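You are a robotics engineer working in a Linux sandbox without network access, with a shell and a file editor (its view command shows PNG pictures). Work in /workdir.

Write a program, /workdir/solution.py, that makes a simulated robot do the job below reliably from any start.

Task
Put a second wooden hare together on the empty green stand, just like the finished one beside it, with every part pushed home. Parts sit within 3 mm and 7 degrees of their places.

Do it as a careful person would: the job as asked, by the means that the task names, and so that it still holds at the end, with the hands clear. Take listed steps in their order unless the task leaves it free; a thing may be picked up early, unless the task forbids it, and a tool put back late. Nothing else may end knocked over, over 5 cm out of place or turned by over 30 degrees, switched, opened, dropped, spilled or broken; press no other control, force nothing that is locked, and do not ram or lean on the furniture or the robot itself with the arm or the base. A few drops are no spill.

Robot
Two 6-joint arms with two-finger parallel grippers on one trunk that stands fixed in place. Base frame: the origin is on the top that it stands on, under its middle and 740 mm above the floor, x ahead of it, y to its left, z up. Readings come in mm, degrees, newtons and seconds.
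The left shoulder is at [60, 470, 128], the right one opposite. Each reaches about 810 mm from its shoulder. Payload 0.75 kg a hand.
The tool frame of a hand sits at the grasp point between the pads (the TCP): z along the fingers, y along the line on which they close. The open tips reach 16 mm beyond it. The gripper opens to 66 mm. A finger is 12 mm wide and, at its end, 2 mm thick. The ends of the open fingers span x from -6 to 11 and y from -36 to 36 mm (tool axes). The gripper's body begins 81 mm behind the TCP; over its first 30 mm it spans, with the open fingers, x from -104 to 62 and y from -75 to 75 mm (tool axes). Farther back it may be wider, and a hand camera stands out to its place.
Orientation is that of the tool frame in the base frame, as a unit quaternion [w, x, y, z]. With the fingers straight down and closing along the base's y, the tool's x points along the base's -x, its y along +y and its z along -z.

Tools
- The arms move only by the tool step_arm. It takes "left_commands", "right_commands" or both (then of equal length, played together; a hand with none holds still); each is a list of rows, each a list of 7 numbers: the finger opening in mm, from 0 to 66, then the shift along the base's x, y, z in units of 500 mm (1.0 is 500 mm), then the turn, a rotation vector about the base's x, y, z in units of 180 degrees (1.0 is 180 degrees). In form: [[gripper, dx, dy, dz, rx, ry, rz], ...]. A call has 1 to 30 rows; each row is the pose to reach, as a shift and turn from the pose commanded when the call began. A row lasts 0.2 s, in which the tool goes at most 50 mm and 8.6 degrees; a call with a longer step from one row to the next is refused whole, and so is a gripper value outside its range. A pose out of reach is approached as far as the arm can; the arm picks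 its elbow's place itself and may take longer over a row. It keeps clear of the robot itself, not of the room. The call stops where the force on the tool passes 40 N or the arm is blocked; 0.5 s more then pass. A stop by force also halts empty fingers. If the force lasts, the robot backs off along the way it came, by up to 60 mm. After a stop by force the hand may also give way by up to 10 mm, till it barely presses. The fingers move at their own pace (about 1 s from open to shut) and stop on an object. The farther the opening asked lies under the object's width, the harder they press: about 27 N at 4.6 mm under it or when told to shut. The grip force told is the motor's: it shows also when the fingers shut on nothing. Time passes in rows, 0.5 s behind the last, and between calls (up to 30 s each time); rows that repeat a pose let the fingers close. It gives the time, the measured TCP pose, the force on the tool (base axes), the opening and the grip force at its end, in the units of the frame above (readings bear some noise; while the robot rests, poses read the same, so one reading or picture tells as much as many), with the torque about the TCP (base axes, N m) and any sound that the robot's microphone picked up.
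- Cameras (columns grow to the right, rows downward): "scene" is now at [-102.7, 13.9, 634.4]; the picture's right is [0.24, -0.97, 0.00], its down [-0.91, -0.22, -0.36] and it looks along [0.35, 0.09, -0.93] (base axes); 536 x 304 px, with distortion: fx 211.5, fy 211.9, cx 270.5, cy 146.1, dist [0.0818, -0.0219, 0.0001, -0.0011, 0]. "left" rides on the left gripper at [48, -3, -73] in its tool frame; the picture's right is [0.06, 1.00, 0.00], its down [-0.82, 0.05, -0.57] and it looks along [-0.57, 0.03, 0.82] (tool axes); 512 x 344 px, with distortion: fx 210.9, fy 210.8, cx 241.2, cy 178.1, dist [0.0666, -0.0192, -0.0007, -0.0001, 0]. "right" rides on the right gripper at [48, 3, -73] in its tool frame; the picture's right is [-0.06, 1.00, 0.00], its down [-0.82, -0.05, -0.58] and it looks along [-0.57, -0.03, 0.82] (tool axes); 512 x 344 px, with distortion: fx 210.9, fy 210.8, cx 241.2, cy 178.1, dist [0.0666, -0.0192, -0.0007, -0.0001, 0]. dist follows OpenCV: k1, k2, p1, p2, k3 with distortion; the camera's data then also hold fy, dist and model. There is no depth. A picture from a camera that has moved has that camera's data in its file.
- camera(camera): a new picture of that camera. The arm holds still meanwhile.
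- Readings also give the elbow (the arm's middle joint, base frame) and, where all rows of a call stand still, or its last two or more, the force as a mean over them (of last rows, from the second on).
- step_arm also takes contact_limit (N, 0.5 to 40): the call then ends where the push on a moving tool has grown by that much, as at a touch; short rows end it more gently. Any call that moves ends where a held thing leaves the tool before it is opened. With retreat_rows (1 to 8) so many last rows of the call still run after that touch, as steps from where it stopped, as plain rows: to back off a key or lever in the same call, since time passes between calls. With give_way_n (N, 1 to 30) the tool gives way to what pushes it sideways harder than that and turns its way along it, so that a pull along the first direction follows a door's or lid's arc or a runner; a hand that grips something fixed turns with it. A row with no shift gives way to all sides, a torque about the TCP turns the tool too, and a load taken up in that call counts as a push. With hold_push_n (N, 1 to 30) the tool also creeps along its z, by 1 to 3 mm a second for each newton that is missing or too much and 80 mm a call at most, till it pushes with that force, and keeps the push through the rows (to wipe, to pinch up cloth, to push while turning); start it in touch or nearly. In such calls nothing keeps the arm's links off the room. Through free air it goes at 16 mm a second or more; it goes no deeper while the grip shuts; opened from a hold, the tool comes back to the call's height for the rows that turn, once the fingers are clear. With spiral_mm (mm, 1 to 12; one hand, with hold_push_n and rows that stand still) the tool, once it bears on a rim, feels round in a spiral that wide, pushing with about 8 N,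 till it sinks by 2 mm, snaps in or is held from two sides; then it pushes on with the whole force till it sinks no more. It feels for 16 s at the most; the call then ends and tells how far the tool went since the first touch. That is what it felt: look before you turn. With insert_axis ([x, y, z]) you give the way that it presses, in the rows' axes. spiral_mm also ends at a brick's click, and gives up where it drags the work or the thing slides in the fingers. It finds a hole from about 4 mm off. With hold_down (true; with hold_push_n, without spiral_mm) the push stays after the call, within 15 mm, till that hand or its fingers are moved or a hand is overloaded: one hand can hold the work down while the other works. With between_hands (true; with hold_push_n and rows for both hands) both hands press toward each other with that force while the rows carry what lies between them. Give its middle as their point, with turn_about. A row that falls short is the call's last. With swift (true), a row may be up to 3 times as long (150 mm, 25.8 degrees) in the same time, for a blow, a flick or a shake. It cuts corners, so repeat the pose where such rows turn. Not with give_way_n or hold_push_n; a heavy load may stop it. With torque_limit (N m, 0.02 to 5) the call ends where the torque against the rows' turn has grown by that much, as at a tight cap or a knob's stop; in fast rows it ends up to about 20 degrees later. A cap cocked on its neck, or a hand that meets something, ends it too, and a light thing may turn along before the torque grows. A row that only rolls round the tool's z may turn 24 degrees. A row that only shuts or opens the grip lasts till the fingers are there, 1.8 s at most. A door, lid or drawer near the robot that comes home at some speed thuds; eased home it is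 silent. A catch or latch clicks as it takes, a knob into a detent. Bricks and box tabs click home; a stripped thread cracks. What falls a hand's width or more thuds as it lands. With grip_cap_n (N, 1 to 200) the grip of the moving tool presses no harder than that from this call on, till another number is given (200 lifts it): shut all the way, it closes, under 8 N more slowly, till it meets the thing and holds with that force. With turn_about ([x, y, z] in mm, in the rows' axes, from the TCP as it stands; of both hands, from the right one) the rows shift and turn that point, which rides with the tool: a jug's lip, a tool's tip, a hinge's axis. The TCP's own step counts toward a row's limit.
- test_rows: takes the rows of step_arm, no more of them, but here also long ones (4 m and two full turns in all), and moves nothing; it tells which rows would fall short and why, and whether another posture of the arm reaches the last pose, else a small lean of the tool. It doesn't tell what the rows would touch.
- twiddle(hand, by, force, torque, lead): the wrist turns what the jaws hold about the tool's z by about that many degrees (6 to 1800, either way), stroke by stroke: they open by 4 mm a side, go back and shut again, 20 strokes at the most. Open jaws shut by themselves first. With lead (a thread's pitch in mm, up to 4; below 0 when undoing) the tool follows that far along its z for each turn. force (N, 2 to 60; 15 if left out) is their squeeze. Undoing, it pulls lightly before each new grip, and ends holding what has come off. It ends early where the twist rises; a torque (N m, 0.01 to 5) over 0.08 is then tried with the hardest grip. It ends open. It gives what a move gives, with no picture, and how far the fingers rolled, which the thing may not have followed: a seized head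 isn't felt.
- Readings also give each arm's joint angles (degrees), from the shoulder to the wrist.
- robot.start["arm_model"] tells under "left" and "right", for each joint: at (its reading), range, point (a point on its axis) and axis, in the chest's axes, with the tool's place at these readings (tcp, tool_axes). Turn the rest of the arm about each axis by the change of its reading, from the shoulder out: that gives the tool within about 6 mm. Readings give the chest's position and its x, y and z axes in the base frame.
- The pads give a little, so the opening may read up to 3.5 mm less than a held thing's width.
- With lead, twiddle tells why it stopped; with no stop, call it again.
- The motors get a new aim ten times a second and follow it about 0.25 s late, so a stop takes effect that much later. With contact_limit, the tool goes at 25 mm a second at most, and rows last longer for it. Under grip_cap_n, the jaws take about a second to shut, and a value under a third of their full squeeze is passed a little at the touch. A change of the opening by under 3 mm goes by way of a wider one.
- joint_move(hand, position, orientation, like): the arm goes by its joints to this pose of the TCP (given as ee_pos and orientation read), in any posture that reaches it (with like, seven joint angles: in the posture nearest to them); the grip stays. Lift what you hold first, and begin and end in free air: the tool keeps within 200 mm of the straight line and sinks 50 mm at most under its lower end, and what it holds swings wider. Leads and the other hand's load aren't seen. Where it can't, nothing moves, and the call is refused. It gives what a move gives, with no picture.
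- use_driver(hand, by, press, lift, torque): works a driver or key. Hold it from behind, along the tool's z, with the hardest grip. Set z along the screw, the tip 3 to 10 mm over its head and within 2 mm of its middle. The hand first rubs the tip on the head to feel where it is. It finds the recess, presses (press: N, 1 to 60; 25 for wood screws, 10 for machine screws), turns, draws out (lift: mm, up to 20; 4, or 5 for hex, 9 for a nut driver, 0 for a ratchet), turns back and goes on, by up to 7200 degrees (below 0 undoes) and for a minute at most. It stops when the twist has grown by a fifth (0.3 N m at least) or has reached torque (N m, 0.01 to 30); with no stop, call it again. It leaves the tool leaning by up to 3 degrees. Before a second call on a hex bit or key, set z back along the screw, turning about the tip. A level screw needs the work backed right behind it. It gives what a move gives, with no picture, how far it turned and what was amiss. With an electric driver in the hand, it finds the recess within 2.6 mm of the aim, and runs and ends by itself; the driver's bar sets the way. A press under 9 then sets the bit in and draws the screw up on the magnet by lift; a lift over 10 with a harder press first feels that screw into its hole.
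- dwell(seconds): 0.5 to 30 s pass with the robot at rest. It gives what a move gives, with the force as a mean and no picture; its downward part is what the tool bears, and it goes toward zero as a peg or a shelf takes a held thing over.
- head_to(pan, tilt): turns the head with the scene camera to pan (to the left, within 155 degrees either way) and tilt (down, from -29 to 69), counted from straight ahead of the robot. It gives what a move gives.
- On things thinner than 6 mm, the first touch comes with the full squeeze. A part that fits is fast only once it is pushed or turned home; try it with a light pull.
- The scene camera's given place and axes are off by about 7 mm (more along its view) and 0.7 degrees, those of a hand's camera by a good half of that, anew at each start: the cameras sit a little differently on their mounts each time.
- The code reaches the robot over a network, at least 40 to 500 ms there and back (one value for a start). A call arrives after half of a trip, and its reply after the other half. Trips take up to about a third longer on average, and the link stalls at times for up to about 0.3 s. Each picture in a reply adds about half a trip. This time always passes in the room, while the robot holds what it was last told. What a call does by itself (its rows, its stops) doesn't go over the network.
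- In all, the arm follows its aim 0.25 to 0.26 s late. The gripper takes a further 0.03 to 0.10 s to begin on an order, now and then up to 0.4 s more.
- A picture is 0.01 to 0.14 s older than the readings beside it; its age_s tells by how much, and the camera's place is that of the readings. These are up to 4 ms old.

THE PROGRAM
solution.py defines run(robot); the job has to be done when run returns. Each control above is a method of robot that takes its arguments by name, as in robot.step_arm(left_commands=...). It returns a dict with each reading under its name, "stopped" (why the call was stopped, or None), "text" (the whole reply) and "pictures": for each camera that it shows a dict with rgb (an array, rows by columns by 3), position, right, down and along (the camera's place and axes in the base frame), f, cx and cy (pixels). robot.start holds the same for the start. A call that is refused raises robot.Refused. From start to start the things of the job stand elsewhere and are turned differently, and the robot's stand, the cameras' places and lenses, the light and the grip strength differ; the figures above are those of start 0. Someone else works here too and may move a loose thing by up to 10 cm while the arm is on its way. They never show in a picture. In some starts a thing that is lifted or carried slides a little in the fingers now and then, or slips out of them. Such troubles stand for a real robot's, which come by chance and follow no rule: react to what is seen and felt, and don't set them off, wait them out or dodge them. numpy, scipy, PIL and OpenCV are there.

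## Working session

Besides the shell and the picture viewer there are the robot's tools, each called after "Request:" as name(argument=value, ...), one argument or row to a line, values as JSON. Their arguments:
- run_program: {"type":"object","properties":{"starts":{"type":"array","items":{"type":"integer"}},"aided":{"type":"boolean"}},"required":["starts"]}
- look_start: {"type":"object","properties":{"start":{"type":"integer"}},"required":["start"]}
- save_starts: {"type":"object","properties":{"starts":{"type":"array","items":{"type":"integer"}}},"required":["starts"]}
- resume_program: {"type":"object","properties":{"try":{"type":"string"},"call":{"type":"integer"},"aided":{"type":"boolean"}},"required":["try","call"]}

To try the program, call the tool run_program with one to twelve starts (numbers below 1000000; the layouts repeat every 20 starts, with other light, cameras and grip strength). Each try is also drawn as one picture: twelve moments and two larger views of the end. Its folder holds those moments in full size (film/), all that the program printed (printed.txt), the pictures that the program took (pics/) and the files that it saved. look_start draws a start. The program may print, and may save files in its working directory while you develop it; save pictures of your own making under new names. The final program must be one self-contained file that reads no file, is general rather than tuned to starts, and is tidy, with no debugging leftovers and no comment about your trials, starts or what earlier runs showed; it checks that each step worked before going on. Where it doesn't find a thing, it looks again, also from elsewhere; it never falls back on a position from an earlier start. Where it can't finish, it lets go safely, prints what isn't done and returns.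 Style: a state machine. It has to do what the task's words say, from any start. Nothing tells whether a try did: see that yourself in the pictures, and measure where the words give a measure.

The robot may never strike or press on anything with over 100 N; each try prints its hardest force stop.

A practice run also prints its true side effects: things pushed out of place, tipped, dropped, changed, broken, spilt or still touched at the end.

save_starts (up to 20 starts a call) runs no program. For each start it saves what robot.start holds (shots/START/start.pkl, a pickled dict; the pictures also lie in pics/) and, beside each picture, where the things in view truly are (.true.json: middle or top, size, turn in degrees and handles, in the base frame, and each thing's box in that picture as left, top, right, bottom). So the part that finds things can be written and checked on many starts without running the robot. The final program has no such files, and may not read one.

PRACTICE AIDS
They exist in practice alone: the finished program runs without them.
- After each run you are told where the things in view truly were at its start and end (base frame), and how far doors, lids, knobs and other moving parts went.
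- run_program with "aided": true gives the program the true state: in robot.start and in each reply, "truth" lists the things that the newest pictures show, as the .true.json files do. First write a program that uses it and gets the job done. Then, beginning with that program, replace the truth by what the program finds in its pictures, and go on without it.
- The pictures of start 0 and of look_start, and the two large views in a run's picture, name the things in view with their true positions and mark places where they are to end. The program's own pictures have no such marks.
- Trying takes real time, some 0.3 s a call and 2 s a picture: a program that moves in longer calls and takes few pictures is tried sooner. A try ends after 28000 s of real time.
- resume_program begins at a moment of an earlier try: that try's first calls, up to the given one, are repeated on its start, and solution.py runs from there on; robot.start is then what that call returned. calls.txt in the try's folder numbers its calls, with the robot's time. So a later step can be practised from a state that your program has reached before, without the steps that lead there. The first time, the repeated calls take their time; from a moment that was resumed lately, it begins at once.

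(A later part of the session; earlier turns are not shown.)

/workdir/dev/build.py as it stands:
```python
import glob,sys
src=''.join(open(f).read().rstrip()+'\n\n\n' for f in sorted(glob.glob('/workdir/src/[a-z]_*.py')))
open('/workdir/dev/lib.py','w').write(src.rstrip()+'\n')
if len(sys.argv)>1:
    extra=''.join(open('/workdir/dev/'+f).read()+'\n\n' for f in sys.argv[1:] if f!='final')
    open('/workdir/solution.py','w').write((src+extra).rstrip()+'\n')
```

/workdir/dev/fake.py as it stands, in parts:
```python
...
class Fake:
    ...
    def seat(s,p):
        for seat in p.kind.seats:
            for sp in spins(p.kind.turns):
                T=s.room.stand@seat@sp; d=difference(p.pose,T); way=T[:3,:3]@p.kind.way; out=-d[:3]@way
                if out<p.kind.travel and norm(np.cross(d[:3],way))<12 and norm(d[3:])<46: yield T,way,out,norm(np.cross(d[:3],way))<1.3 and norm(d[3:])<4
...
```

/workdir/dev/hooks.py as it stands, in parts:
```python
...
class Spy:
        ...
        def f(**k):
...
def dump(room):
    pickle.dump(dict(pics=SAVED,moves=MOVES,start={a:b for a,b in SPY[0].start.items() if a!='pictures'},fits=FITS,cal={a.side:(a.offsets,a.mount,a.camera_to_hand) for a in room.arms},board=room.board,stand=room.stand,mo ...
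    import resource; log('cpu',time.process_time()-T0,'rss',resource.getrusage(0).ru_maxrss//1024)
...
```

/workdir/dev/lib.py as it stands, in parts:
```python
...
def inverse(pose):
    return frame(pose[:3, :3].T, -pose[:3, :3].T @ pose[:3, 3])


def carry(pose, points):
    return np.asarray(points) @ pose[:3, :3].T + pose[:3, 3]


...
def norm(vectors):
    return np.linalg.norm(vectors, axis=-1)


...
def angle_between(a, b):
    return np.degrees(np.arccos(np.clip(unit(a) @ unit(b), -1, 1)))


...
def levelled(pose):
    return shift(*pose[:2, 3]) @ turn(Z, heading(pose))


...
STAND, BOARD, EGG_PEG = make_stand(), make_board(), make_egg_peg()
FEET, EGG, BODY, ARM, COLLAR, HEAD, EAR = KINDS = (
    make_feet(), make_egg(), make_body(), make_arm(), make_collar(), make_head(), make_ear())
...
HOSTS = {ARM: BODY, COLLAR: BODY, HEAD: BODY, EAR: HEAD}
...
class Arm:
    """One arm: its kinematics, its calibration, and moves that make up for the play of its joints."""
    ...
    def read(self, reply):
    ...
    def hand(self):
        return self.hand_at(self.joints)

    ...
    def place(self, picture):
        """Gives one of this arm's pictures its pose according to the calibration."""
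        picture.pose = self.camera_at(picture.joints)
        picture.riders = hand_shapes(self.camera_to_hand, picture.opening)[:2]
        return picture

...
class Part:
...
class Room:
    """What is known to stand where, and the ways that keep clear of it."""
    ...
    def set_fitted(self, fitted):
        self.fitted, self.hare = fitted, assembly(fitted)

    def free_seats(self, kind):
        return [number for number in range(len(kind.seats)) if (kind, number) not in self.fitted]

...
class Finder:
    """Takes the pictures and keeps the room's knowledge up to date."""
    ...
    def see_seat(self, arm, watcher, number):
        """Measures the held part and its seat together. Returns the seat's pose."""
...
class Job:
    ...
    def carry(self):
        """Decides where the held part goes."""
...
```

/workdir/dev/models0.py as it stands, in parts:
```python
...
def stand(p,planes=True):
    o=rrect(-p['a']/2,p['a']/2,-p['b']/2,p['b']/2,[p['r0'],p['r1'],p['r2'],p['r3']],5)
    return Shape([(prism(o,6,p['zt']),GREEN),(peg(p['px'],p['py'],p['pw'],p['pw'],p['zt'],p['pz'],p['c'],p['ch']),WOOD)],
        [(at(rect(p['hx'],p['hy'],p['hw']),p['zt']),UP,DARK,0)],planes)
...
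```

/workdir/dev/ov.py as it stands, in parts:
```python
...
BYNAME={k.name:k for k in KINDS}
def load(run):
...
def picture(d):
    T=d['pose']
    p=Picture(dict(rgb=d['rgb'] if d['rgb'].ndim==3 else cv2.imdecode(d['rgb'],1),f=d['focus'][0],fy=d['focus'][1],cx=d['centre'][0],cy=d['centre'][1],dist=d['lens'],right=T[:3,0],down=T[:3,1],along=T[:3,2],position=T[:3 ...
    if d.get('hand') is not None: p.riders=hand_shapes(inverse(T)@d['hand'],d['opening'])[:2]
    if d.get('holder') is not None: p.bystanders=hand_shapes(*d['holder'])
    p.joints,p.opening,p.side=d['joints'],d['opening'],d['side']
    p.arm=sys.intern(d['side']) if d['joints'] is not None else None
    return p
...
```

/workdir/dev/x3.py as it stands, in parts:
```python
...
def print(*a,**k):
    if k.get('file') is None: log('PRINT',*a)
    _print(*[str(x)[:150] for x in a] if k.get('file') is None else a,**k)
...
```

```bash
cd /workdir/dev; cat mv.py | head -20; python mv.py 035_start116 816 836 | cut -c1-220; cat ov.py | head -40 | cut -c1-200
```

```text
"""python mv.py RUN from to : commands and readings"""
from lib import *
import pickle,sys,glob
np.set_printoptions(suppress=True,linewidth=220,precision=2)
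D=pickle.load(open(f'/workdir/runs/{sys.argv[1]}/dump.pkl','rb')); a,b=map(int,sys.argv[2:4]); last={}
for n,k,r in D['moves']:
    side='left' if 'left_commands' in k else 'right'; rows=np.array(k[side+'_commands']); p=np.array(r[side+'_ee_pos']); q=np.delete(r[side+'_joint angles'],2)
    if a<=n<=b: print(n,side[0],len(rows),f'g{rows[-1,0]:.0f}','cmd',rows[-1,1:4]*500,rows[-1,4:]*180,'moved',p-last.get(side,(p,q))[0],'dq',q-last.get(side,(p,q))[1],'F',np.array(r[side+'_force']),f"w{r[side+'_gripper_width']:.1f}",'z',p[2],r['stopped'] or '')
    last[side]=p,q
816 l 1 g0 cmd [ 0.03 -0.06 -2.16] [0.25 0.13 0.  ] moved [-0.3 -0.1 -4.4] dq [0.  0.5 0.1 0.  0.1 0.1] F [-0.9  2.4  1.5] w28.8 z 134.8 
817 l 1 g0 cmd [ 0.02 -0.04 -2.19] [0.25 0.13 0.  ] moved [-0.1 -0.1 -0.1] dq [ 0.   0.1 -0.1  0.   0.   0. ] F [-0.8  1.8  3.9] w28.8 z 134.7 
820 l 1 g0 cmd [-0.23  1.47 -5.32] [-0.34  0.63 -0.29] moved [ 0.1 -0.3 -0.7] dq [-0.2  0.   0.2  0.7 -0.2 -1. ] F [ 0.9 -1.8 11.7] w28.8 z 134.0 
821 l 1 g0 cmd [ 0.    0.16 -3.01] [-0.1  -0.09  0.07] moved [ 0.2 -0.1 -2.7] dq [ 0.   0.   0.5  0.  -0.7 -0.2] F [ 0.5 -1.4 12. ] w28.8 z 131.3 
822 l 1 g0 cmd [-0.21  0.55 -3.03] [ 0.11 -0.01  0.51] moved [-1.1  2.  -8.4] dq [-0.1  0.1  1.5  0.  -1.2 -0.1] F [ 0.2 -1.3  3.1] w17.3 z 122.9 
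823 l 1 g0 cmd [ 0.79 -1.13 -3.11] [-0.46 -0.32  0.26] moved [ 1.4 -0.6 -2.6] dq [ 0.   0.   0.4 -0.1 -1.1 -0.1] F [ 1.5 -2.2 10.9] w15.8 z 120.3 
824 l 1 g0 cmd [ 0.02 -0.12  3.36] [0. 0. 0.] moved [ 0.2 -0.1 -0.3] dq [ 0.   0.   0.1  0.  -0.1  0.1] F [0.5 0.3 5.6] w15.6 z 120.0 
825 l 1 g0 cmd [0.  0.  2.5] [0. 0. 0.] moved [0.5 1.5 0.3] dq [-0.2  0.   0.   0.   0.3  0.4] F [0.1 1.  0.6] w15.6 z 120.3 
826 l 9 g0 cmd [ 8.59  1.16 61.98] [-1.88 -1.41 -0.7 ] moved [ 7.5  0.4 49.3] dq [-0.8 -1.1 -7.9 -0.4  9.   0.4] F [ 0.1 -0.1 -4.4] w14.9 z 169.6 
827 r 21 g66 cmd [ 152.28 -399.05  109.27] [-28.15  51.95 -56.41] moved [ 155.7 -396.9  106.2] dq [-74.5  -8.2 -31.1  72.7  80.4 -73.8] F [ 0.2  0.3 -2.4] w66.0 z 294.6 
828 l 21 g0 cmd [ 92.86 364.19 102.76] [ 16.64   4.45 166.49] moved [ 96.5 360.2 119.9] dq [-51.9 -33.3  17.  -12.7  12.6 115.5] F [ 3.2 -0.9 -0.2] w14.9 z 289.5 
829 l 2 g0 cmd [0. 0. 0.] [0. 0. 0.] moved [-0.5  0.3 -0.3] dq [-0.1 -0.1  0.1  0.   0.   0. ] F [ 3.3 -0.4 -0.6] w14.9 z 289.2 
832 r 13 g66 cmd [-126.63  260.47 -176.34] [ 10.19 -13.48  81.34] moved [-128.4  259.7 -167.1] dq [ 51.7   3.6  30.7   7.5 -49.5 -33.9] F [1.7 0.7 2.1] w66.0 z 127.5 
834 r 13 g66 cmd [ 124.59 -263.58  169.91] [-10.59  12.99 -81.79] moved [ 124.1 -262.6  163.8] dq [-52.1  -4.7 -29.   -7.6  48.7  33.6] F [-0.3  0.3 -3. ] w66.0 z 291.3 
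835 l 16 g66 cmd [ -84.21 -371.11 -159.76] [-20.11 -10.88 -94.98] moved [ -85.  -368.7 -159.5] dq [ 50.   26.2   2.6  18.2 -41.5 -52.7] F [ 0.2 -0.6  1.3] w66.0 z 129.7 
from lib import *
import pickle,sys,glob
np.set_printoptions(suppress=True,linewidth=200,precision=2)
BYNAME={k.name:k for k in KINDS}
def load(run):
    D=pickle.load(open(glob.glob(f'/workdir/runs/{run}/dump.pkl')[0],'rb'))
    if 'tint' not in D['pics'][-1]:
      for side in ('left','right','scene'):
        mine=[d for d in D['pics'][2:22] if d['side']==side]
        t=board_tint([picture(d) for d in mine[-5:]],D['board']) if mine else BOARD_TINT
        for d in D['pics']:
            if d['side']==side: d['tint']=t
    return D
def picture(d):
    T=d['pose']
    p=Picture(dict(rgb=d['rgb'] if d['rgb'].ndim==3 else cv2.imdecode(d['rgb'],1),f=d['focus'][0],fy=d['focus'][1],cx=d['centre'][0],cy=d['centre'][1],dist=d['lens'],right=T[:3,0],down=T[:3,1],along=T
    if d.get('hand') is not None: p.riders=hand_shapes(inverse(T)@d['hand'],d['opening'])[:2]
    if d.get('holder') is not None: p.bystanders=hand_shapes(*d['holder'])
    p.joints,p.opening,p.side=d['joints'],d['opening'],d['side']
    p.arm=sys.intern(d['side']) if d['joints'] is not None else None
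    return p
def shape_of(name):
    if name in BYNAME: return BYNAME[name].shape
    if name=='stand': return STAND
    if name=='board': return BOARD
    if name=='model': return FINISHED_HARE
    if isinstance(name,tuple): return assembly([(BYNAME[k],n) for k,n in name])
    order=[(k,s) for k in KINDS for s in k.seats]
    return joined([(STAND,np.eye(4))]+[(k.shape,s) for k,s in order[:int(name)]])
def draw(p,items,size=380,text='',box=None,gain=1.,lines=True):
    O=[outline(p,s,T,items,1.5) for s,T in items]
    if box is None:
        k=min(items,key=lambda i:i[0].radius); uv=p.pixels(carry(k[1],k[0].points)); c=(uv.min(0)+uv.max(0))/2; h=min((uv.max(0)-uv.min(0)).max()/2+25,170); box=(c[0]-h,c[1]-h,c[0]+h,c[1]+h)
    sc=size/(box[2]-box[0]); A=np.array([[-sc,0,box[2]*sc],[0,-sc,box[3]*sc]])
    im=cv2.warpAffine(np.clip(p.image[:,:,::-1]*gain,0,255).astype(np.uint8),A,(size,int(round(sc*(box[3]-box[1])))),flags=cv2.INTER_CUBIC)
    if lines:
      for o,col in zip(O,[(255,255,0)]+[(0,255,255)]*30):
        for u in o.pixels@A[:,:2].T+A[:,2]: cv2.circle(im,(int(u[0]*8),int(u[1]*8)),5,col,-1,cv2.LINE_AA,3)
    cv2.putText(im,text,(3,14),0,.45,(0,255,0),1); return im
def sheet(ims,cols,name='/workdir/v/a.png'):
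```

```bash
cd /workdir/dev; python - <<'EOF'
from ov import *
D=load('035_start116')
for i in (176,180,186,188,190,196,198,206,230,238,246):
    d=D['pics'][i]; print(i,d['call'],d['side'],[(t['name'][-6:],t.get('middle'),t.get('yaw'),t.get('tilt')) for t in d['truth'] or [] if any(w in t['name'] for w in('body','collar','stand','arm'))])
print(D['pics'][188]['truth'][0])
EOF
sed -n 40,60p ov.py | cut -c1-220; python ov.py 4 035_start116 185 186 187 188 195 196 245 246
```

```text
176 598 right [('e body', None, 92.0, 0), ('re arm', None, -87.0, 3), ('re arm', None, 92.0, 4), ('collar', None, 21.0, 0), (' stand', None, 92.0, 0)]
180 613 left [('e body', None, 92.0, 0), ('re arm', None, -87.0, 3), ('re arm', None, 92.0, 4), ('collar', None, 20.0, 0), (' stand', None, 92.0, 0)]
186 624 right [('e body', None, 92.0, 0), ('re arm', None, -87.0, 3), ('re arm', None, 92.0, 4), ('collar', None, 92.0, 1), (' stand', None, 92.0, 0)]
188 629 right [('e body', None, 92.0, 0), ('re arm', None, -87.0, 3), ('re arm', None, 92.0, 4), ('collar', None, 93.0, 1), (' stand', None, 92.0, 0)]
190 638 right [('e body', None, 92.0, 0), ('re arm', None, -87.0, 3), ('re arm', None, 92.0, 4), ('collar', None, 92.0, 2), (' stand', None, 92.0, 0)]
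196 651 right [('e body', None, 92.0, 0), ('re arm', None, -88.0, 3), ('re arm', None, 92.0, 4), ('collar', None, 92.0, 1), (' stand', None, 92.0, 0)]
198 661 right [('e body', None, 92.0, 0), ('re arm', None, -88.0, 3), ('re arm', None, 92.0, 4), ('collar', None, 92.0, 1), (' stand', None, 92.0, 0)]
206 693 right [('e body', None, 92.0, 0), ('re arm', None, -88.0, 3), ('re arm', None, 92.0, 4), ('collar', None, 89.0, 3), (' stand', None, 92.0, 0)]
230 771 right [('e body', None, 92.0, 0), ('re arm', None, -88.0, 3), ('re arm', None, 92.0, 4), ('collar', None, 93.0, 8), (' stand', None, 92.0, 0)]
238 792 right [('e body', None, 92.0, 0), ('re arm', None, -88.0, 3), ('re arm', None, 92.0, 4), ('collar', None, 92.0, 6), (' stand', None, 92.0, 0)]
246 819 right [('e body', None, 92.0, 0), ('re arm', None, -87.0, 3), ('re arm', None, 92.0, 4), ('collar', None, 92.0, 3), (' stand', None, 92.0, 0)]
{'name': 'hare feet', 'centre': [247.0, 67.0, 27.0], 'size': [42.0, 61.0, 9.0], 'yaw': 91.0, 'tilt': 0, 'foot_top_z': [22.0, 31.0]}
def sheet(ims,cols,name='/workdir/v/a.png'):
    H=max(i.shape[0] for i in ims); W=max(i.shape[1] for i in ims)
    ims=[cv2.copyMakeBorder(i,0,H-i.shape[0],0,W-i.shape[1],0) for i in ims]
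    while len(ims)%cols: ims.append(ims[0]*0)
    cv2.imwrite(name,np.vstack([np.hstack(ims[i:i+cols]) for i in range(0,len(ims),cols)]))
if __name__=='__main__':
    ims=[]; full=False
    for a in sys.argv[2:]:
        if '_' in a: D=load(a); continue
        full=a.endswith('f'); bare=a.endswith('b'); i=int(a.rstrip('fb')); p=picture(D['pics'][i])
        F={}
        for f in D['fits']:
            if f['pics'] and i in f['pics'] and f['pose'] is not None: F[f['tag']+str(f['name'])]=f
        F=list(F.values())[::-1]
        items=[(shape_of(f['name']),f['pose']) for f in F]
        ims.append(draw(p,items,512 if full or not F else 380,f'{i} '+' '.join(f"{f['tag']} {f['score']:.2f}" for f in F),(0,0,512,344) if full or not F else None,lines=not bare))
    sheet(ims,int(sys.argv[1]))
```

View /workdir/v/a.png

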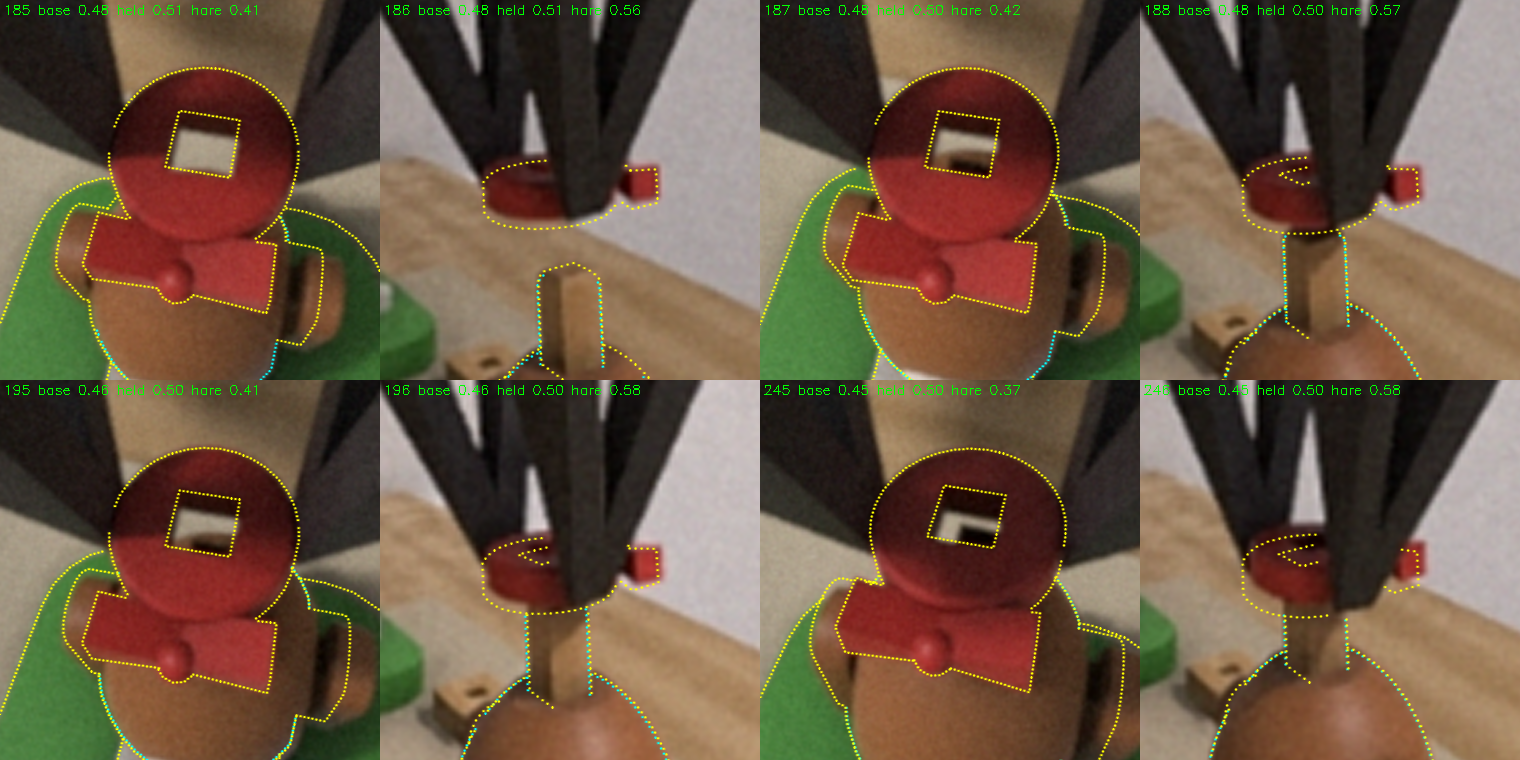

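```bash
cd /workdir/dev; python - <<'EOF'
from ov import *
D=load('035_start116')
for i in range(182,248,2):
    d=D['pics'][i]; T={t['name']:np.array(t['centre']) for t in d['truth'] or []}
    F={f['tag']:f for f in D['fits'] if f['pics'] and i in f['pics']}
    if 'base' not in F: continue
    b,h=F['base']['pose'],F['held']['pose']
    est=carry(h,COLLAR.shape.middle)-carry(b,BODY.shape.middle)
    print(i,d['call'],'true',T['bow collar']-T['hare body'],'est',est, 'err',est-(T['bow collar']-T['hare body']),'body',carry(b,BODY.shape.middle),T['hare body'],f"tilt {angle_between(b[:3,2],Z):.1f}")
print(COLLAR.shape.middle,BODY.shape.middle)
EOF
```

```text
182 618 true [ 5.  1. 63.] est [ 7.71  2.82 62.11] err [ 2.71  1.82 -0.89] body [228.41  67.83  75.81] [228.  67.  73.] tilt 0.2
184 621 true [ 6. -6. 64.] est [ 8.98 -5.05 63.31] err [ 2.98  0.95 -0.69] body [227.58  69.37  74.3 ] [228.  67.  73.] tilt 0.7
186 624 true [ 4.  2. 61.] est [ 6.46  2.93 59.94] err [ 2.46  0.93 -1.06] body [227.7   68.82  74.65] [228.  67.  73.] tilt 1.5
188 629 true [ 6. -2. 52.] est [ 8.   -0.2  50.65] err [ 2.    1.8  -1.35] body [228.11  68.33  74.94] [228.  67.  73.] tilt 1.8
190 638 true [ 7. -2. 46.] est [10.08 -0.16 44.53] err [ 3.08  1.84 -1.47] body [227.71  67.24  75.18] [228.  66.  73.] tilt 2.0
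192 641 true [ 7. -2. 46.] est [ 9.66 -1.03 44.79] err [ 2.66  0.97 -1.21] body [227.88  67.57  74.8 ] [228.  66.  73.] tilt 2.1
194 646 true [ 6. -4. 60.] est [ 8.27 -2.54 59.15] err [ 2.27  1.46 -0.85] body [228.41  67.72  74.72] [228.  66.  73.] tilt 2.0
196 651 true [ 5. -1. 50.] est [ 7.71  0.14 48.14] err [ 2.71  1.14 -1.86] body [227.88  66.43  76.25] [228.  66.  73.] tilt 2.0
198 661 true [ 6. -4. 46.] est [ 7.63 -2.35 44.72] err [ 1.63  1.65 -1.28] body [228.12  67.78  74.7 ] [228.  67.  73.] tilt 2.0
200 667 true [ 6. -3. 46.] est [ 8.69 -0.84 44.74] err [ 2.69  2.16 -1.26] body [227.53  67.79  75.02] [228.  67.  73.] tilt 1.6
202 672 true [ 4. -4. 61.] est [ 6.38 -2.55 60.31] err [ 2.38  1.45 -0.69] body [228.4   68.14  74.58] [228.  67.  73.] tilt 1.3
204 678 true [ 6. -3. 51.] est [ 7.08 -1.5  50.1 ] err [ 1.08  1.5  -0.9 ] body [228.91  68.26  76.25] [228.  67.  73.] tilt 1.8
206 693 true [ 8. -3. 46.] est [10.61 -0.32 43.55] err [ 2.61  2.68 -2.45] body [227.83  66.83  76.04] [228.  67.  73.] tilt 2.6
208 696 true [ 8. -3. 46.] est [10.74 -0.49 43.75] err [ 2.74  2.51 -2.25] body [227.76  66.71  75.64] [228.  66.  73.] tilt 3.0
210 701 true [ 6. -6. 60.] est [ 8.77 -2.62 57.89] err [ 2.77  3.38 -2.11] body [227.68  66.1   76.14] [228.  67.  73.] tilt 3.1
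212 707 true [ 6. -7. 54.] est [ 8.39 -2.81 51.28] err [ 2.39  4.19 -2.72] body [227.57  65.7   76.78] [228.  67.  73.] tilt 3.4
214 723 true [ 6. -7. 46.] est [ 8.36 -3.3  43.76] err [ 2.36  3.7  -2.24] body [227.54  65.81  75.71] [228.  67.  73.] tilt 3.3
216 725 true [ 6. -7. 46.] est [ 8.45 -3.79 43.9 ] err [ 2.45  3.21 -2.1 ] body [227.5   66.31  75.67] [228.  67.  73.] tilt 3.3
218 730 true [ 5. -5. 62.] est [ 7.9  -1.65 58.76] err [ 2.9   3.35 -3.24] body [227.75  66.13  77.04] [228.  67.  73.] tilt 3.3
220 735 true [ 6. -6. 54.] est [ 8.58 -2.25 51.32] err [ 2.58  3.75 -2.68] body [227.91  66.18  76.22] [228.  67.  73.] tilt 3.1
222 742 true [ 6. -6. 45.] est [ 9.17 -3.04 44.06] err [ 3.17  2.96 -0.94] body [227.48  66.35  75.29] [228.  67.  73.] tilt 3.0
224 745 true [ 6. -6. 45.] est [ 9.2  -3.28 43.9 ] err [ 3.2   2.72 -1.1 ] body [227.39  66.73  75.26] [228.  67.  73.] tilt 2.9
226 750 true [ 4. -7. 60.] est [ 6.88 -2.97 57.94] err [ 2.88  4.03 -2.06] body [227.66  66.13  75.9 ] [228.  67.  73.] tilt 3.1
228 753 true [ 4. -5. 54.] est [ 6.72 -2.05 52.4 ] err [ 2.72  2.95 -1.6 ] body [227.51  66.6   75.84] [228.  67.  73.] tilt 3.1
230 771 true [ 4. -5. 46.] est [ 7.2  -1.87 44.45] err [ 3.2   3.13 -1.55] body [227.59  66.72  75.15] [228.  67.  73.] tilt 3.1
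232 774 true [ 4. -5. 45.] est [ 7.   -2.06 44.26] err [ 3.    2.94 -0.74] body [227.87  66.37  75.5 ] [228.  66.  73.] tilt 3.2
234 779 true [ 5. -8. 60.] est [ 6.97 -5.2  58.72] err [ 1.97  2.8  -1.28] body [227.98  66.84  74.91] [228.  67.  73.] tilt 2.7
236 784 true [ 6. -6. 52.] est [ 8.06 -2.88 49.03] err [ 2.06  3.12 -2.97] body [228.31  66.83  76.44] [228.  67.  73.] tilt 2.7
238 792 true [ 7. -6. 45.] est [ 8.69 -3.81 44.11] err [ 1.69  2.19 -0.89] body [228.33  67.14  74.87] [228.  67.  73.] tilt 2.2
240 797 true [ 7. -6. 45.] est [ 8.88 -4.37 43.99] err [ 1.88  1.63 -1.01] body [228.31  66.67  74.88] [228.  66.  73.] tilt 2.2
242 802 true [ 6. -4. 60.] est [ 7.37 -2.3  58.83] err [ 1.37  1.7  -1.17] body [228.81  66.87  75.7 ] [228.  66.  73.] tilt 2.2
244 806 true [ 8. -4. 54.] est [ 8.69 -2.11 51.59] err [ 0.69  1.89 -2.41] body [228.97  67.33  76.71] [228.  66.  73.] tilt 2.1
246 819 true [ 7. -2. 46.] est [ 8.15 -0.47 42.53] err [ 1.15  1.53 -3.47] body [228.63  66.91  76.66] [228.  66.  73.] tilt 2.4
[3.9 0.  0. ] [-4.4  0.  42. ]
```

```bash
cd /workdir; grep -v '^ *"[A-Za-z0-9+/=]\{60,\}' src/d_vision.py | cut -c1-190 | awk '/^PAINT_WEIGHTS/{skip=1} skip&&/^$/{skip=0} !skip' | sed -n 1,340p
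```

```text
# ---------------------------------------------------------------- vision

Outline = namedtuple("Outline", "points pixels normals inner outer ends")
Fit = namedtuple("Fit", "pose score information count")
BOARD_TINT = np.array([0.08, 0.12])
# A small network that tells paints apart. Each row is a unit: the weights of its five colour terms, then its vote for each paint.


class Picture:
    """A camera picture with its lens and pose, the shapes that ride with the camera, and those that stood by."""

    def __init__(self, data, tint=BOARD_TINT):
        self.image = data["rgb"].astype(np.float32)
        self.size = np.array(self.image.shape[1::-1])
        self.focus = np.array([data["f"], data.get("fy", data["f"])])
        self.centre = np.array([data["cx"], data["cy"]])
        self.lens = data.get("dist", np.zeros(5))
        axes = Rotation.from_matrix(np.c_[data["right"], data["down"], data["along"]])
        self.pose = frame(axes.as_matrix(), data["position"])
        self.arm, self.riders, self.bystanders = None, [], []
        self.balance(tint)

    def colours(self):
        """Red against green, green against blue, and brightness, all as logarithms."""
        red, green, blue = np.log(cv2.GaussianBlur(self.image, (0, 0), 0.6) + 8).transpose(2, 0, 1)
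        return red - green, green - blue, (red + green + blue) / 3

    def balance(self, tint):
        """Works out how likely each paint is at each pixel, from 0 to 255, given the tint that the grey board has."""
        a, b, light = self.colours()
        cast = np.float32(tint - BOARD_TINT)
        local = light - cv2.blur(light, (55, 55))
        terms = np.array([np.ones_like(a), (a - cast[0]) * 4, (b - cast[1]) * 4, (light - 4.4) * 1.5, local * 3])
        units = np.tanh(np.tensordot(PAINT_WEIGHTS[:, :5], terms, 1))
        self.paints = np.uint8(255 * softmax(np.tensordot(PAINT_WEIGHTS[:, 5:].T, units, 1), axis=0))

    def project(self, points):
        """Pixels of points given in the camera's frame."""
        k1, k2, p1, p2, k3 = self.lens
        x, y = points[..., 0] / points[..., 2], points[..., 1] / points[..., 2]
        r = np.minimum(x * x + y * y, 2.6)
        gain = 1 + r * (k1 + r * (k2 + r * k3))
        u = x * gain + 2 * p1 * x * y + p2 * (r + 2 * x * x)
        v = y * gain + p1 * (r + 2 * y * y) + 2 * p2 * x * y
        return np.stack([u, v], -1) * self.focus + self.centre

    def pixels(self, points):
        local = carry(inverse(self.pose), points)
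        local[..., 2] = np.maximum(local[..., 2], 5)
        return self.project(local)

    def rays(self, pixels):
        pixels = np.asarray(pixels, float)
        rays = np.concatenate([(pixels - self.centre) / self.focus, np.ones_like(pixels[..., :1])], -1)
        for _ in range(6):
            rays[..., :2] -= (self.project(rays) - pixels) / self.focus
        return rays @ self.pose[:3, :3].T

    def on_level(self, pixels, z):
        rays, eye = self.rays(pixels), self.pose[:3, 3]
        return eye + rays * (z - eye[2]) / np.minimum(rays[..., 2:], -1e-3)

    def blockers(self):
        """The parts of the robot that may hide something."""
        return [(shape, self.pose @ pose) for shape, pose in self.riders] + self.bystanders

    def holds(self, pixels, margin=3):
        return ((pixels > margin) & (pixels < self.size - 1 - margin)).all(-1)


def sample(image, pixels):
    pixels = pixels.astype(np.float32)
    return cv2.remap(image, pixels[..., 0], pixels[..., 1], cv2.INTER_CUBIC, borderMode=cv2.BORDER_REPLICATE)


def ray_depth(piece, eye, targets):
    """Where the rays from eye enter a convex piece: 1 is at the target, inf is a miss."""
    result = np.full(len(targets), np.inf)
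    rays = targets - eye
    near = norm(np.cross(unit(rays), piece.middle - eye)) < piece.radius
    if near.any():
        slope = rays[near] @ piece.planes[:, :3].T
        where = -(piece.planes[:, :3] @ eye + piece.planes[:, 3]) / np.where(slope == 0, 1e-9, slope)
        first = np.where(slope < 0, where, -np.inf).max(1)
        last = np.where(slope >= 0, where, np.inf).min(1)
        result[near] = np.where((first < last) & (last > 0), first, np.inf)
    return result


def walk(corners, local, pixels, usable, spacing):
    """Even samples round a loop: its two corners, the blend of them and the outward normal."""
    following = np.roll(corners, -1)
    a, b = pixels[corners], pixels[following]
    lengths = norm(b - a) + 1e-9
    marks = np.r_[0, np.cumsum(lengths)]
    count = int(min(marks[-1] / spacing, 400)) + 1
    along = (np.arange(count) + 0.5) * marks[-1] / count
    side = np.searchsorted(marks, along) - 1
    share = (along - marks[side]) / lengths[side]
    first, second = corners[side], following[side]
    blend = share * local[first, 2] / (share * local[first, 2] + (1 - share) * local[second, 2])
    winding = np.sign(np.sum(a[:, 0] * b[:, 1] - a[:, 1] * b[:, 0]))
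    normals = (b - a)[side, ::-1] * [winding, -winding] / lengths[side, None]
    return np.c_[first, second, blend, normals][usable[first] & usable[second] & (marks[-1] > 6)]


def outline(picture, shape, pose, others=(), spacing=2.0):
    """Samples on those edges of the shape that the picture should show."""
    to_camera = inverse(picture.pose) @ pose
    eye = inverse(to_camera)[:3, 3]
    local = carry(to_camera, shape.points)
    usable = local[:, 2] > 8
    local[:, 2] = np.maximum(local[:, 2], 8)
    pixels = picture.project(local)
    flat = (local[:, :2] / local[:, 2:]).astype(np.float32)
    loops = []
    for index, piece in enumerate(shape.pieces):
        hull = cv2.convexHull(flat[piece.corners], returnPoints=False)[:, 0]
        loops.append((piece.corners[hull], index, piece.paint, -1))
    for mark in shape.marks:
        facing = np.sum(unit(eye - shape.points[mark.corners]) * mark.normals, 1) > 0.25
        usable[mark.corners] &= facing
        if facing.any():
            loops.append((mark.corners, mark.piece, mark.paint, shape.pieces[mark.piece].paint))
    rows = [walk(loop[0], local, pixels, usable, spacing) for loop in loops]
    owner, inner, outer = np.repeat([loop[1:] for loop in loops], [len(r) for r in rows], 0).T
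    rows = np.vstack(rows)
    ends, blend, normals = rows[:, :2].astype(int), rows[:, 2:3], rows[:, 3:]
    points = shape.points[ends[:, 0]] * (1 - blend) + shape.points[ends[:, 1]] * blend
    local = carry(to_camera, points)
    pixels = picture.project(local)
    keep = picture.holds(pixels) & (norm(local[:, :2]) < 1.5 * local[:, 2])

    beside = carry(picture.pose, local + level(normals, 0) * local[:, 2:] * 0.8 / picture.focus[0])
    limit = 1 - 1.5 / norm(local)
    behind = np.where(outer >= 0, -np.inf, np.inf)
    for number, (thing, place) in enumerate([(shape, pose), *others, *picture.blockers()]):
        if number and thing is shape and place is pose:
            continue
        back = inverse(place)
        eye, targets = carry(back, picture.pose[:3, 3]), carry(back, beside)
        if not np.any(norm(np.cross(unit(targets - eye), thing.middle - eye)) < thing.radius):
            continue
        for index, piece in enumerate(thing.pieces):
            depth = ray_depth(piece, eye, targets)
            if number == 0:
                depth[owner == index] = np.inf
            keep &= depth > limit
            nearer = depth < behind
            behind[nearer], outer[nearer] = depth[nearer], piece.paint
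    keep &= outer != inner
    return Outline(points[keep], pixels[keep], normals[keep], inner[keep], outer[keep], rows[keep, :3])


def find_edges(picture, edges, reach):
    """How far outside each sample the picture's edge lies, and how convincing it is."""
    steps = np.arange(-reach - 3, reach + 3.01, 0.5)
    across = edges.pixels[:, None] + steps[:, None] * edges.normals[:, None]
    tangents = edges.normals[:, None, ::-1] * [1, -1]
    colours = sum(sample(picture.image, across + k * tangents) for k in (-0.8, 0, 0.8)) / 3
    slope = 2 * norm(gaussian_filter1d(colours, 1.2, axis=1, order=1))
    contrast = slope / (gaussian_filter1d(colours.mean(2), 2, axis=1) + 25)
    inside = np.zeros(slope.shape)
    for paints, weight in ((edges.inner, 1.0), (edges.outer, -0.7)):
        for paint in np.unique(paints[paints >= 0]):
            inside[paints == paint] += weight / 255 * sample(picture.paints[paint], across[paints == paint])
    inside = uniform_filter1d(inside, 4, axis=1)
    quality = np.zeros(slope.shape)
    quality[:, 4:-4] = np.clip(0.2 + inside[:, :-8] - inside[:, 8:], 0.02, 1)
    quality[:, 1:-1] *= (slope[:, 1:-1] > slope[:, :-2]) & (slope[:, 1:-1] >= slope[:, 2:])
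    quality *= contrast / (contrast + 0.08) * (np.abs(steps) <= reach)
    best = np.argmax(quality * np.exp(-0.5 * (steps / reach) ** 2), 1).clip(1, len(steps) - 2)
    before, peak, after = (slope[np.arange(len(best)), best + k] for k in (-1, 0, 1))
    fine = np.clip((before - after) / np.minimum(before - 2 * peak + after, -1e-6), -2, 2)
    return steps[best] + fine / 4, quality[np.arange(len(best)), best]


def leverage(picture, edges, pose, pivot):
    """Pixels by which each edge sample moves outward for each component of a nudge."""
    points = carry(pose, edges.points)
    local = carry(inverse(picture.pose), points)
    normals = edges.normals * picture.focus
    pull = np.c_[normals, -np.sum(normals * local[:, :2], 1) / local[:, 2]] / local[:, 2:]
    pull = pull @ picture.pose[:3, :3].T
    return np.c_[pull, np.radians(np.cross(points - carry(pose, pivot), pull))]


def stiffness(spread, axes=np.eye(4)):
    """Information matrix of a pose known to within spread, along and about the given axes."""
    basis = np.kron(np.eye(2), axes[:3, :3])
    return basis @ np.diag(np.array(spread, float) ** -2) @ basis.T


def loosened(information, spread):
    """What is left of an information matrix under a further doubt of this spread."""
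    return np.linalg.inv(np.linalg.inv(information) + np.diag(np.square(spread)))


def doubt(picture, reference):
    """Information matrix of a picture's pose against that of another: nearby postures agree best."""
    same_arm = picture.arm is not None and picture.arm is reference.arm
    spread = min(1.8, 0.05 + 0.015 * np.abs(picture.joints - reference.joints).sum()) if same_arm else 1.8
    return stiffness(spread * np.array([1, 1, 1, 0.2, 0.2, 0.2]))


def fit_together(pictures, guesses, others=(), reaches=(6, 4, 2.5, 1.5)):
    """Draws the edges of some shapes onto those of the pictures.

    A guess is a shape, a pose and a prior that holds it near that pose. The last picture is taken to be
    where it says; the others may be a little off.
    """
    shapes, expected, priors = zip(*guesses)
    count, pivot = len(shapes), carry(expected[0], shapes[0].middle)
    prior = block_diag(*priors, *(doubt(picture, pictures[-1]) for picture in pictures[:-1]))
    state, poses = np.zeros((count + len(pictures), 6)), list(expected)
    for reach in reaches:
        rows = []
        for slot, picture in enumerate(pictures, count):
            error = nudge(np.eye(4), state[slot], pivot)
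            placed = [(shape, error @ pose) for shape, pose in zip(shapes, poses)]
            for index, (shape, pose) in enumerate(placed):
                edges = outline(picture, shape, pose, [*placed, *others])
                lever = np.zeros((len(edges.points), *state.shape))
                if len(lever):
                    lever[:, index] = leverage(picture, edges, pose, shape.middle)
                    lever[:, slot] = leverage(picture, edges, pose, carry(inverse(pose), pivot))
                    rows.append(np.c_[lever[:, :-1].reshape(len(lever), -1), *find_edges(picture, edges, reach),
                                      np.full(len(lever), index)])
        if sum(map(len, rows)) < 12:
            return [Fit(pose, 0.0, prior, 0) for _, pose, prior in guesses]
        rows = np.vstack(rows)
        lever, (offsets, quality, owner) = rows[:, :-3], rows[:, -3:].T
        step, scale = np.zeros(len(prior)), max(0.35, reach / 4)
        for power in (1, 1, 2, 2, 2):
            weights = quality / (1 + ((offsets - lever @ step) / scale) ** 2) ** power / (2 * scale) ** 2
            information = lever.T @ (lever * weights[:, None])
            step = np.linalg.solve(information + prior, lever.T @ (weights * offsets) - prior @ state[:-1].ravel())
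        state[:-1] += step.reshape(-1, 6)
        poses = [nudge(pose, change, shape.middle) for pose, change, shape in zip(expected, state, shapes)]
    merit = quality * np.exp(-0.5 * ((offsets - lever @ step) / 0.7) ** 2)
    counts = np.bincount(owner.astype(int), minlength=count)
    return [Fit(poses[k], merit[owner == k].sum() / max(counts[k], 1), (information + prior)[6 * k:, 6 * k:][:6, :6], counts[k])
            for k in range(count)]


def fit(pictures, shape, pose, prior, others=(), reaches=(6, 4, 2.5, 1.5)):
    return fit_together(pictures, [(shape, pose, prior)], others, reaches)[0]


def best_fit(pictures, shape, poses, prior, others=(), reaches=(6, 4, 2.5, 1.5, 1.5)):
    return max((fit(pictures, shape, pose, prior, others, reaches) for pose in poses), key=evidence)


def evidence(found):
    """Edges that were found count for a fit, and edges that are missing against it."""
    return found.count * (found.score - 0.25)


def grid(reach, step):
    """Level offsets within reach."""
    steps = np.arange(-(reach // step), reach // step + 1) * step
    offsets = level(np.stack(np.meshgrid(steps, steps), -1).reshape(-1, 2), 0)
    return offsets[norm(offsets) <= reach]


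def cloud(reach, step):
    """Offsets within reach, in all directions."""
    offsets = np.vstack([grid(reach, step) + k * step * Z for k in range(-int(reach / step), int(reach / step) + 1)])
    return offsets[norm(offsets) <= reach]


def slide(pictures, shape, pose, offsets, others=(), band=2.0):
    """Shifts a pose to where the paints change across its outline as they should. Returns merit and pose."""
    middle = carry(pose, shape.middle)
    merit = np.zeros(len(offsets))
    for picture in pictures:
        edges = outline(picture, shape, pose, others, 3.0)
        moved = picture.pixels(carry(pose, edges.points) + offsets[:, None])
        depth = max(1.2, band * picture.focus[0] / norm(middle - picture.pose[:3, 3]))
        for side in (1, -1):
            u, v = (moved - side * depth * edges.normals).round().clip(0, picture.size - 1).astype(int).transpose(2, 0, 1)
            merit += side / 255 * picture.paints[edges.inner, v, u].sum(1)
        merit -= 0.25 * len(edges.inner)
    return merit.max(), shift(*offsets[merit.argmax()]) @ pose


def shortlist(pictures, shape, poses, offsets, count, others=(), band=2.0):
    """Those poses that match the paints best, each slid to its best offset."""
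    ranked = sorted((slide(pictures, shape, pose, offsets, others, band) for pose in poses), key=itemgetter(0), reverse=True)
    return [pose for _, pose in ranked[:count]]


def board_tint(pictures, board):
    """The tint with which a camera shows the grey board."""
    spots = carry(board, grid(330, 15) * [0.25, 1, 0] + [0, 0, BOARD_TOP])
    tints = []
    for picture in pictures:
        pixels = picture.pixels(spots)
        u, v = pixels[picture.holds(pixels)].astype(int).T
        a, b, light = (colour[v, u] for colour in picture.colours())
        tints.append(np.c_[a, b][(light > 4.4) & (np.abs(a - BOARD_TINT[0]) < 0.2)])
    tints = np.vstack(tints)
    return np.median(tints, 0) if len(tints) > 50 else BOARD_TINT


def triangulate(pictures, paint, near, size):
    """The point in space, near a given one, at which all pictures show a patch of this paint and size."""
    points = near + np.vstack([grid(40, 4) + height * Z for height in range(-12, 70, 4)])
    votes = 1
    for picture in pictures:
        blur = size / 2 * picture.focus[0] / norm(near - picture.pose[:3, 3])
        votes = votes * sample(gaussian_filter(np.float32(picture.paints[paint]), blur), picture.pixels(points)[None])[0]
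    return points[votes.argmax()]


def cover(picture, things):
    """A mask of the pixels that these things take up, leaving out flat ground."""
    mask = np.zeros(picture.image.shape[:2], np.uint8)
    for shape, pose in things:
        points = carry(pose, shape.points)
        pixels, ahead = picture.pixels(points).clip(-9000, 9000), carry(inverse(picture.pose), points)[:, 2] > 5
        for piece in shape.pieces:
            if piece.paint not in (GREEN, GREY) and ahead[piece.corners].any():
                cv2.fillConvexPoly(mask, cv2.convexHull(np.int32(pixels[piece.corners].round())), 1)
    return mask


def vote(pictures, paints, points, known):
    """For each paint, how much of it the pictures show at each point of a field, where no known thing is in the way."""
    votes, voters = 0, 0.3
    for picture in pictures:
        pixels = picture.pixels(points)
        free = 1 - cv2.dilate(cover(picture, known + picture.blockers()), np.ones((5, 5)))
        weight = picture.holds(pixels) * sample(np.float32(free), pixels).clip(0, 1)
        votes = votes + weight / 255 * np.array([sample(picture.paints[paint], pixels) for paint in paints])
        voters = voters + weight
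    return votes / voters
```

```bash
cd /workdir/dev; export OMP_NUM_THREADS=1
cat > se1.py <<'EOF'
from ov import *
TN={'feet':'hare feet','body':'hare body','arm':'hare arm','collar':'bow collar','head':'hare head','ear':'hare ear','egg':'peg egg'}
def truth_error(d,kind,bname,b,h):
    """error of (held - base) middles, against truth"""
    T=d['truth'] or []
    hn=TN[kind.name]; bn=TN.get(bname,'hare stand') if isinstance(bname,str) else 'hare stand'
    bs=BYNAME[bname].shape if isinstance(bname,str) and bname in BYNAME else STAND
    hs=[np.array(t['centre']) for t in T if t['name']==hn]; bb=[np.array(t['centre']) for t in T if t['name']==bn]
    if not hs or not bb: return None
    hm=carry(h,kind.shape.middle); hc=min(hs,key=lambda c:norm(c-hm))
    return hm-carry(b,bs.middle)-(hc-bb[0])
if __name__=='__main__':
  R={}
  for run in sorted(glob.glob('/workdir/runs/0[23][65]_start*')):
    run=run.split('/')[-1]
    if run[:3] not in('026','035'): continue
    D=load(run); F=D['fits']
    for f,g in zip(F,F[1:]):
        if f['tag']=='base' and g['tag']=='held':
            kind=BYNAME[g['name']]; e=truth_error(D['pics'][max(f['pics'])],kind,f['name'],f['pose'],g['pose'])
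            if e is None: continue
            R.setdefault(kind.name,{}).setdefault(run,[]).append(np.r_[e,angle_between(f['pose'][:3,2],Z),f['score'],g['score']])
  for k,rs in R.items():
    A=np.vstack([v for r,v in rs.items()]); med=np.median(A,0); print(k,len(A),'median',med)
    for r,v in rs.items():
        v=np.array(v); m=v.mean(0); m[:3]-=med[:3]
        if norm(m[:2])>0.9 or abs(m[2])>1 or m[3]>1.2: print('    ',r,len(v),m)
EOF
python se1.py
```

```text
feet 99 median [ 0.15 -0.03  0.55  0.34  0.64  0.52]
egg 109 median [0.09 0.22 0.72 0.27 0.62 0.59]
     026_start23 5 [-1.14 -0.28  0.12  0.21  0.61  0.54]
     035_start23 5 [-0.97 -0.31  0.26  0.34  0.61  0.52]
body 100 median [-0.65  0.37  0.81  0.35  0.57  0.5 ]
     026_start7 5 [-1.16 -0.49 -0.16  0.44  0.54  0.5 ]
     035_start107 5 [-0.9  -0.36 -0.26  0.42  0.6   0.57]
     035_start112 7 [ 1.85  0.61 -0.15  0.88  0.57  0.52]
     035_start23 6 [-0.75 -0.62 -0.41  0.26  0.47  0.48]
arm 250 median [ 0.26 -0.03  0.06  0.52  0.49  0.52]
collar 137 median [ 1.58  0.24 -0.16  0.73  0.53  0.56]
     026_start7 5 [-0.84 -0.18  1.12  0.38  0.53  0.61]
     035_start105 6 [-0.17 -0.39  1.25  0.56  0.54  0.59]
     035_start107 7 [-0.62  0.17  1.1   0.19  0.6   0.61]
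     035_start116 33 [ 0.79  2.13 -1.49  2.39  0.46  0.5 ]
     035_start28 7 [ 0.48 -0.85 -3.71  1.43  0.47  0.47]
head 96 median [ 1.53  0.09 -0.01  0.29  0.59  0.62]
     026_start25 5 [ 0.2  -1.08  0.27  0.38  0.6   0.61]
     026_start7 6 [-0.93 -0.28 -0.46  0.58  0.65  0.61]
     035_start107 6 [-0.94 -0.14 -0.18  0.64  0.65  0.68]
     035_start28 5 [0.16 0.06 1.17 0.18 0.53 0.54]
ear 215 median [-1.19 -0.14 -0.08  0.36  0.58  0.52]
     035_start103 27 [-0.08 -1.7  -0.41  0.49  0.57  0.56]
```

```bash
cd /workdir/dev; export OMP_NUM_THREADS=1; cat > rp1.py <<'EOF'
"""Replays the sights of insertions offline: python rp1.py OUT PART/N kinds [patch.py]"""
import ov; from ov import *; from se1 import truth_error
import lib,time
class Rob:
    Refused=Exception
def setup(D):
    r=Rob(); r.start=dict(D['start']); nominal={s:D['pics'][i]['pose'] for i,s in enumerate(('left','right'))}
    r.start['pictures']={s:dict(rgb=np.zeros((8,8,3),np.uint8),f=1,cx=1,cy=1,right=T[:3,0],down=T[:3,1],along=T[:3,2],position=T[:3,3]) for s,T in nominal.items()}
    room=Room([Arm(r,'left'),Arm(r,'right')])
    for a in room.arms: a.offsets,a.mount,a.camera_to_hand=D['cal'][a.side]
    room.board,room.model=D['board'],D['model']
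    return r,room
def sequences(D):
    F=D['fits']; seqs=[]; lastcall=-99; key=None
    for k,(f,g) in enumerate(zip(F,F[1:])):
        if f['tag']=='base' and g['tag']=='held':
            between=[x for x in F[:k] if x['call']>lastcall and x['tag'] in('loose','judge')]
            if between or not seqs:
                before=[x for x in F[:k] if x['call']<min(D['pics'][i]['call'] for i in f['pics'])]
                hare=[x for x in before if x['tag']=='hare' and x['pose'] is not None]; held=[x for x in before if x['tag']=='held'][-1]
                now=[x for x in F[:k] if x['tag']=='hare'][-1]
                seqs.append(dict(kind=BYNAME[g['name']],stand=levelled(hare[-1]['pose']) if hare else None,name=now['name'],in_hand=inverse(D['pics'][held['pics'][-1]]['hand'])@held['pose'],sights=[],first=now['pose']))
            seqs[-1]['sights'].append((f,g)); lastcall=f['call']
    return seqs
def replay(D,seq,limit=5):
    r,room=setup(D); fin=lib.Finder(r,room); kind=seq['kind']
    room.stand=seq['stand'] if seq['stand'] is not None else levelled(seq['first']); room.set_fitted([(BYNAME[k],n) for k,n in seq['name']] if isinstance(seq['name'],tuple) else [])
    part=Part(kind,None,np.eye(6),in_hand=seq['in_hand']); out=[]
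    for f,g in seq['sights'][:limit]:
        own=f['pics'][-1]; idx=[own]+([own+1] if len(f['pics'])>1 else [])
        hands=[]
        for i in idx:
            d=D['pics'][i]; a=room.arms[d['side']=='right']; a.joints,a.opening=d['joints'],d['opening']; hands.append(a)
            def look(a=a,d=d):
                p=picture(dict(d,holder=None)); p.arm=a; return a.place(p)
            a.look=look
        arm=hands[0]; arm.load=part; t=time.process_time()
        number=min(room.free_seats(kind),key=lambda n:norm((room.stand@kind.seats[n]-arm.hand@part.in_hand)[:3,3]))
        try: seat=fin.see_seat(arm,hands[1] if len(hands)>1 else None,number)
        except Blocked: continue
        host=HOSTS.get(kind); base=seat@inverse(kind.seats[number])@(host.seats[0] if host else np.eye(4))
        e=truth_error(D['pics'][max(idx)],kind,host.name if host else 'stand',base,part.pose)
        m=carry(inverse(seat)@part.pose,kind.joint)-kind.joint; o=-m@kind.way
        if e is not None: out.append(np.r_[e,angle_between(base[:3,2],Z),o-kind.travel,norm(m+o*kind.way),time.process_time()-t])
    return np.array(out)
if __name__=='__main__':
    name,share,kinds=sys.argv[1:4]; k,n=map(int,share.split('/'))
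    for p in sys.argv[4:]: exec(open(p).read(),lib.__dict__)
    R={}
    runs=[r.split('/')[-1] for r in sorted(glob.glob('/workdir/runs/026_*')+glob.glob('/workdir/runs/035_*'))]
    for run in runs[k::n]:
        D=load(run)
        for j,seq in enumerate(sequences(D)):
            if kinds=='all' or seq['kind'].name in kinds:
                v=replay(D,seq,12 if run=='035_start116' else 5)
                if len(v): R[seq['kind'].name,run,j]=v
    pickle.dump(R,open(f'/tmp/rp_{name}_{k}.pkl','wb'))
EOF
cat > rp2.py <<'EOF'
import pickle,glob,sys,numpy as np
np.set_printoptions(suppress=True,linewidth=200,precision=2)
for name in sys.argv[1:]:
    R={}
    for f in glob.glob(f'/tmp/rp_{name}_[0-9].pkl'): R.update(pickle.load(open(f,'rb')))
    print('##',name)
    for kind in sorted({k[0] for k in R}):
        A=np.vstack([v for k,v in R.items() if k[0]==kind]); med=np.median(A[:,:3],0); e=A[:,:3]-med; ins=A[A[:,4]<-3]
        bad=[(k[1][1:3]+'_'+k[1][9:],(v[:,:3].mean(0)-med).round(1).tolist()) for k,v in sorted(R.items()) if k[0]==kind and np.abs(v[:,:3].mean(0)-med).max()>1.15]
        print(f'{kind:7}',len(A),'med',med,'rms',np.sqrt((e**2).mean(0)),f'tilt {A[:,3].mean():.2f} inside {np.sqrt((ins[:,5]**2).mean()):.2f} t {A[:,6].mean():.1f}',*bad)
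EOF
cat > rp.sh <<'EOF'
export OMP_NUM_THREADS=1; n=$1; k=$2; shift; shift
python rp1.py $n 0/2 $k "$@" & python rp1.py $n 1/2 $k "$@"; wait; python rp2.py $n
EOF
python build.py; time bash rp.sh base collar
```

```text
## base
collar  102 med [ 1.54  0.03 -0.01] rms [0.57 0.76 1.31] tilt 0.74 inside 0.75 t 0.7 ('35_105', [-0.2, -0.2, 1.4]) ('35_107', [-0.7, 0.4, 1.2]) ('35_116', [0.8, 1.4, -1.1]) ('35_28', [0.3, -0.8, -3.5])
real	0m47.193s
user	1m20.199s
sys	0m1.946s
```

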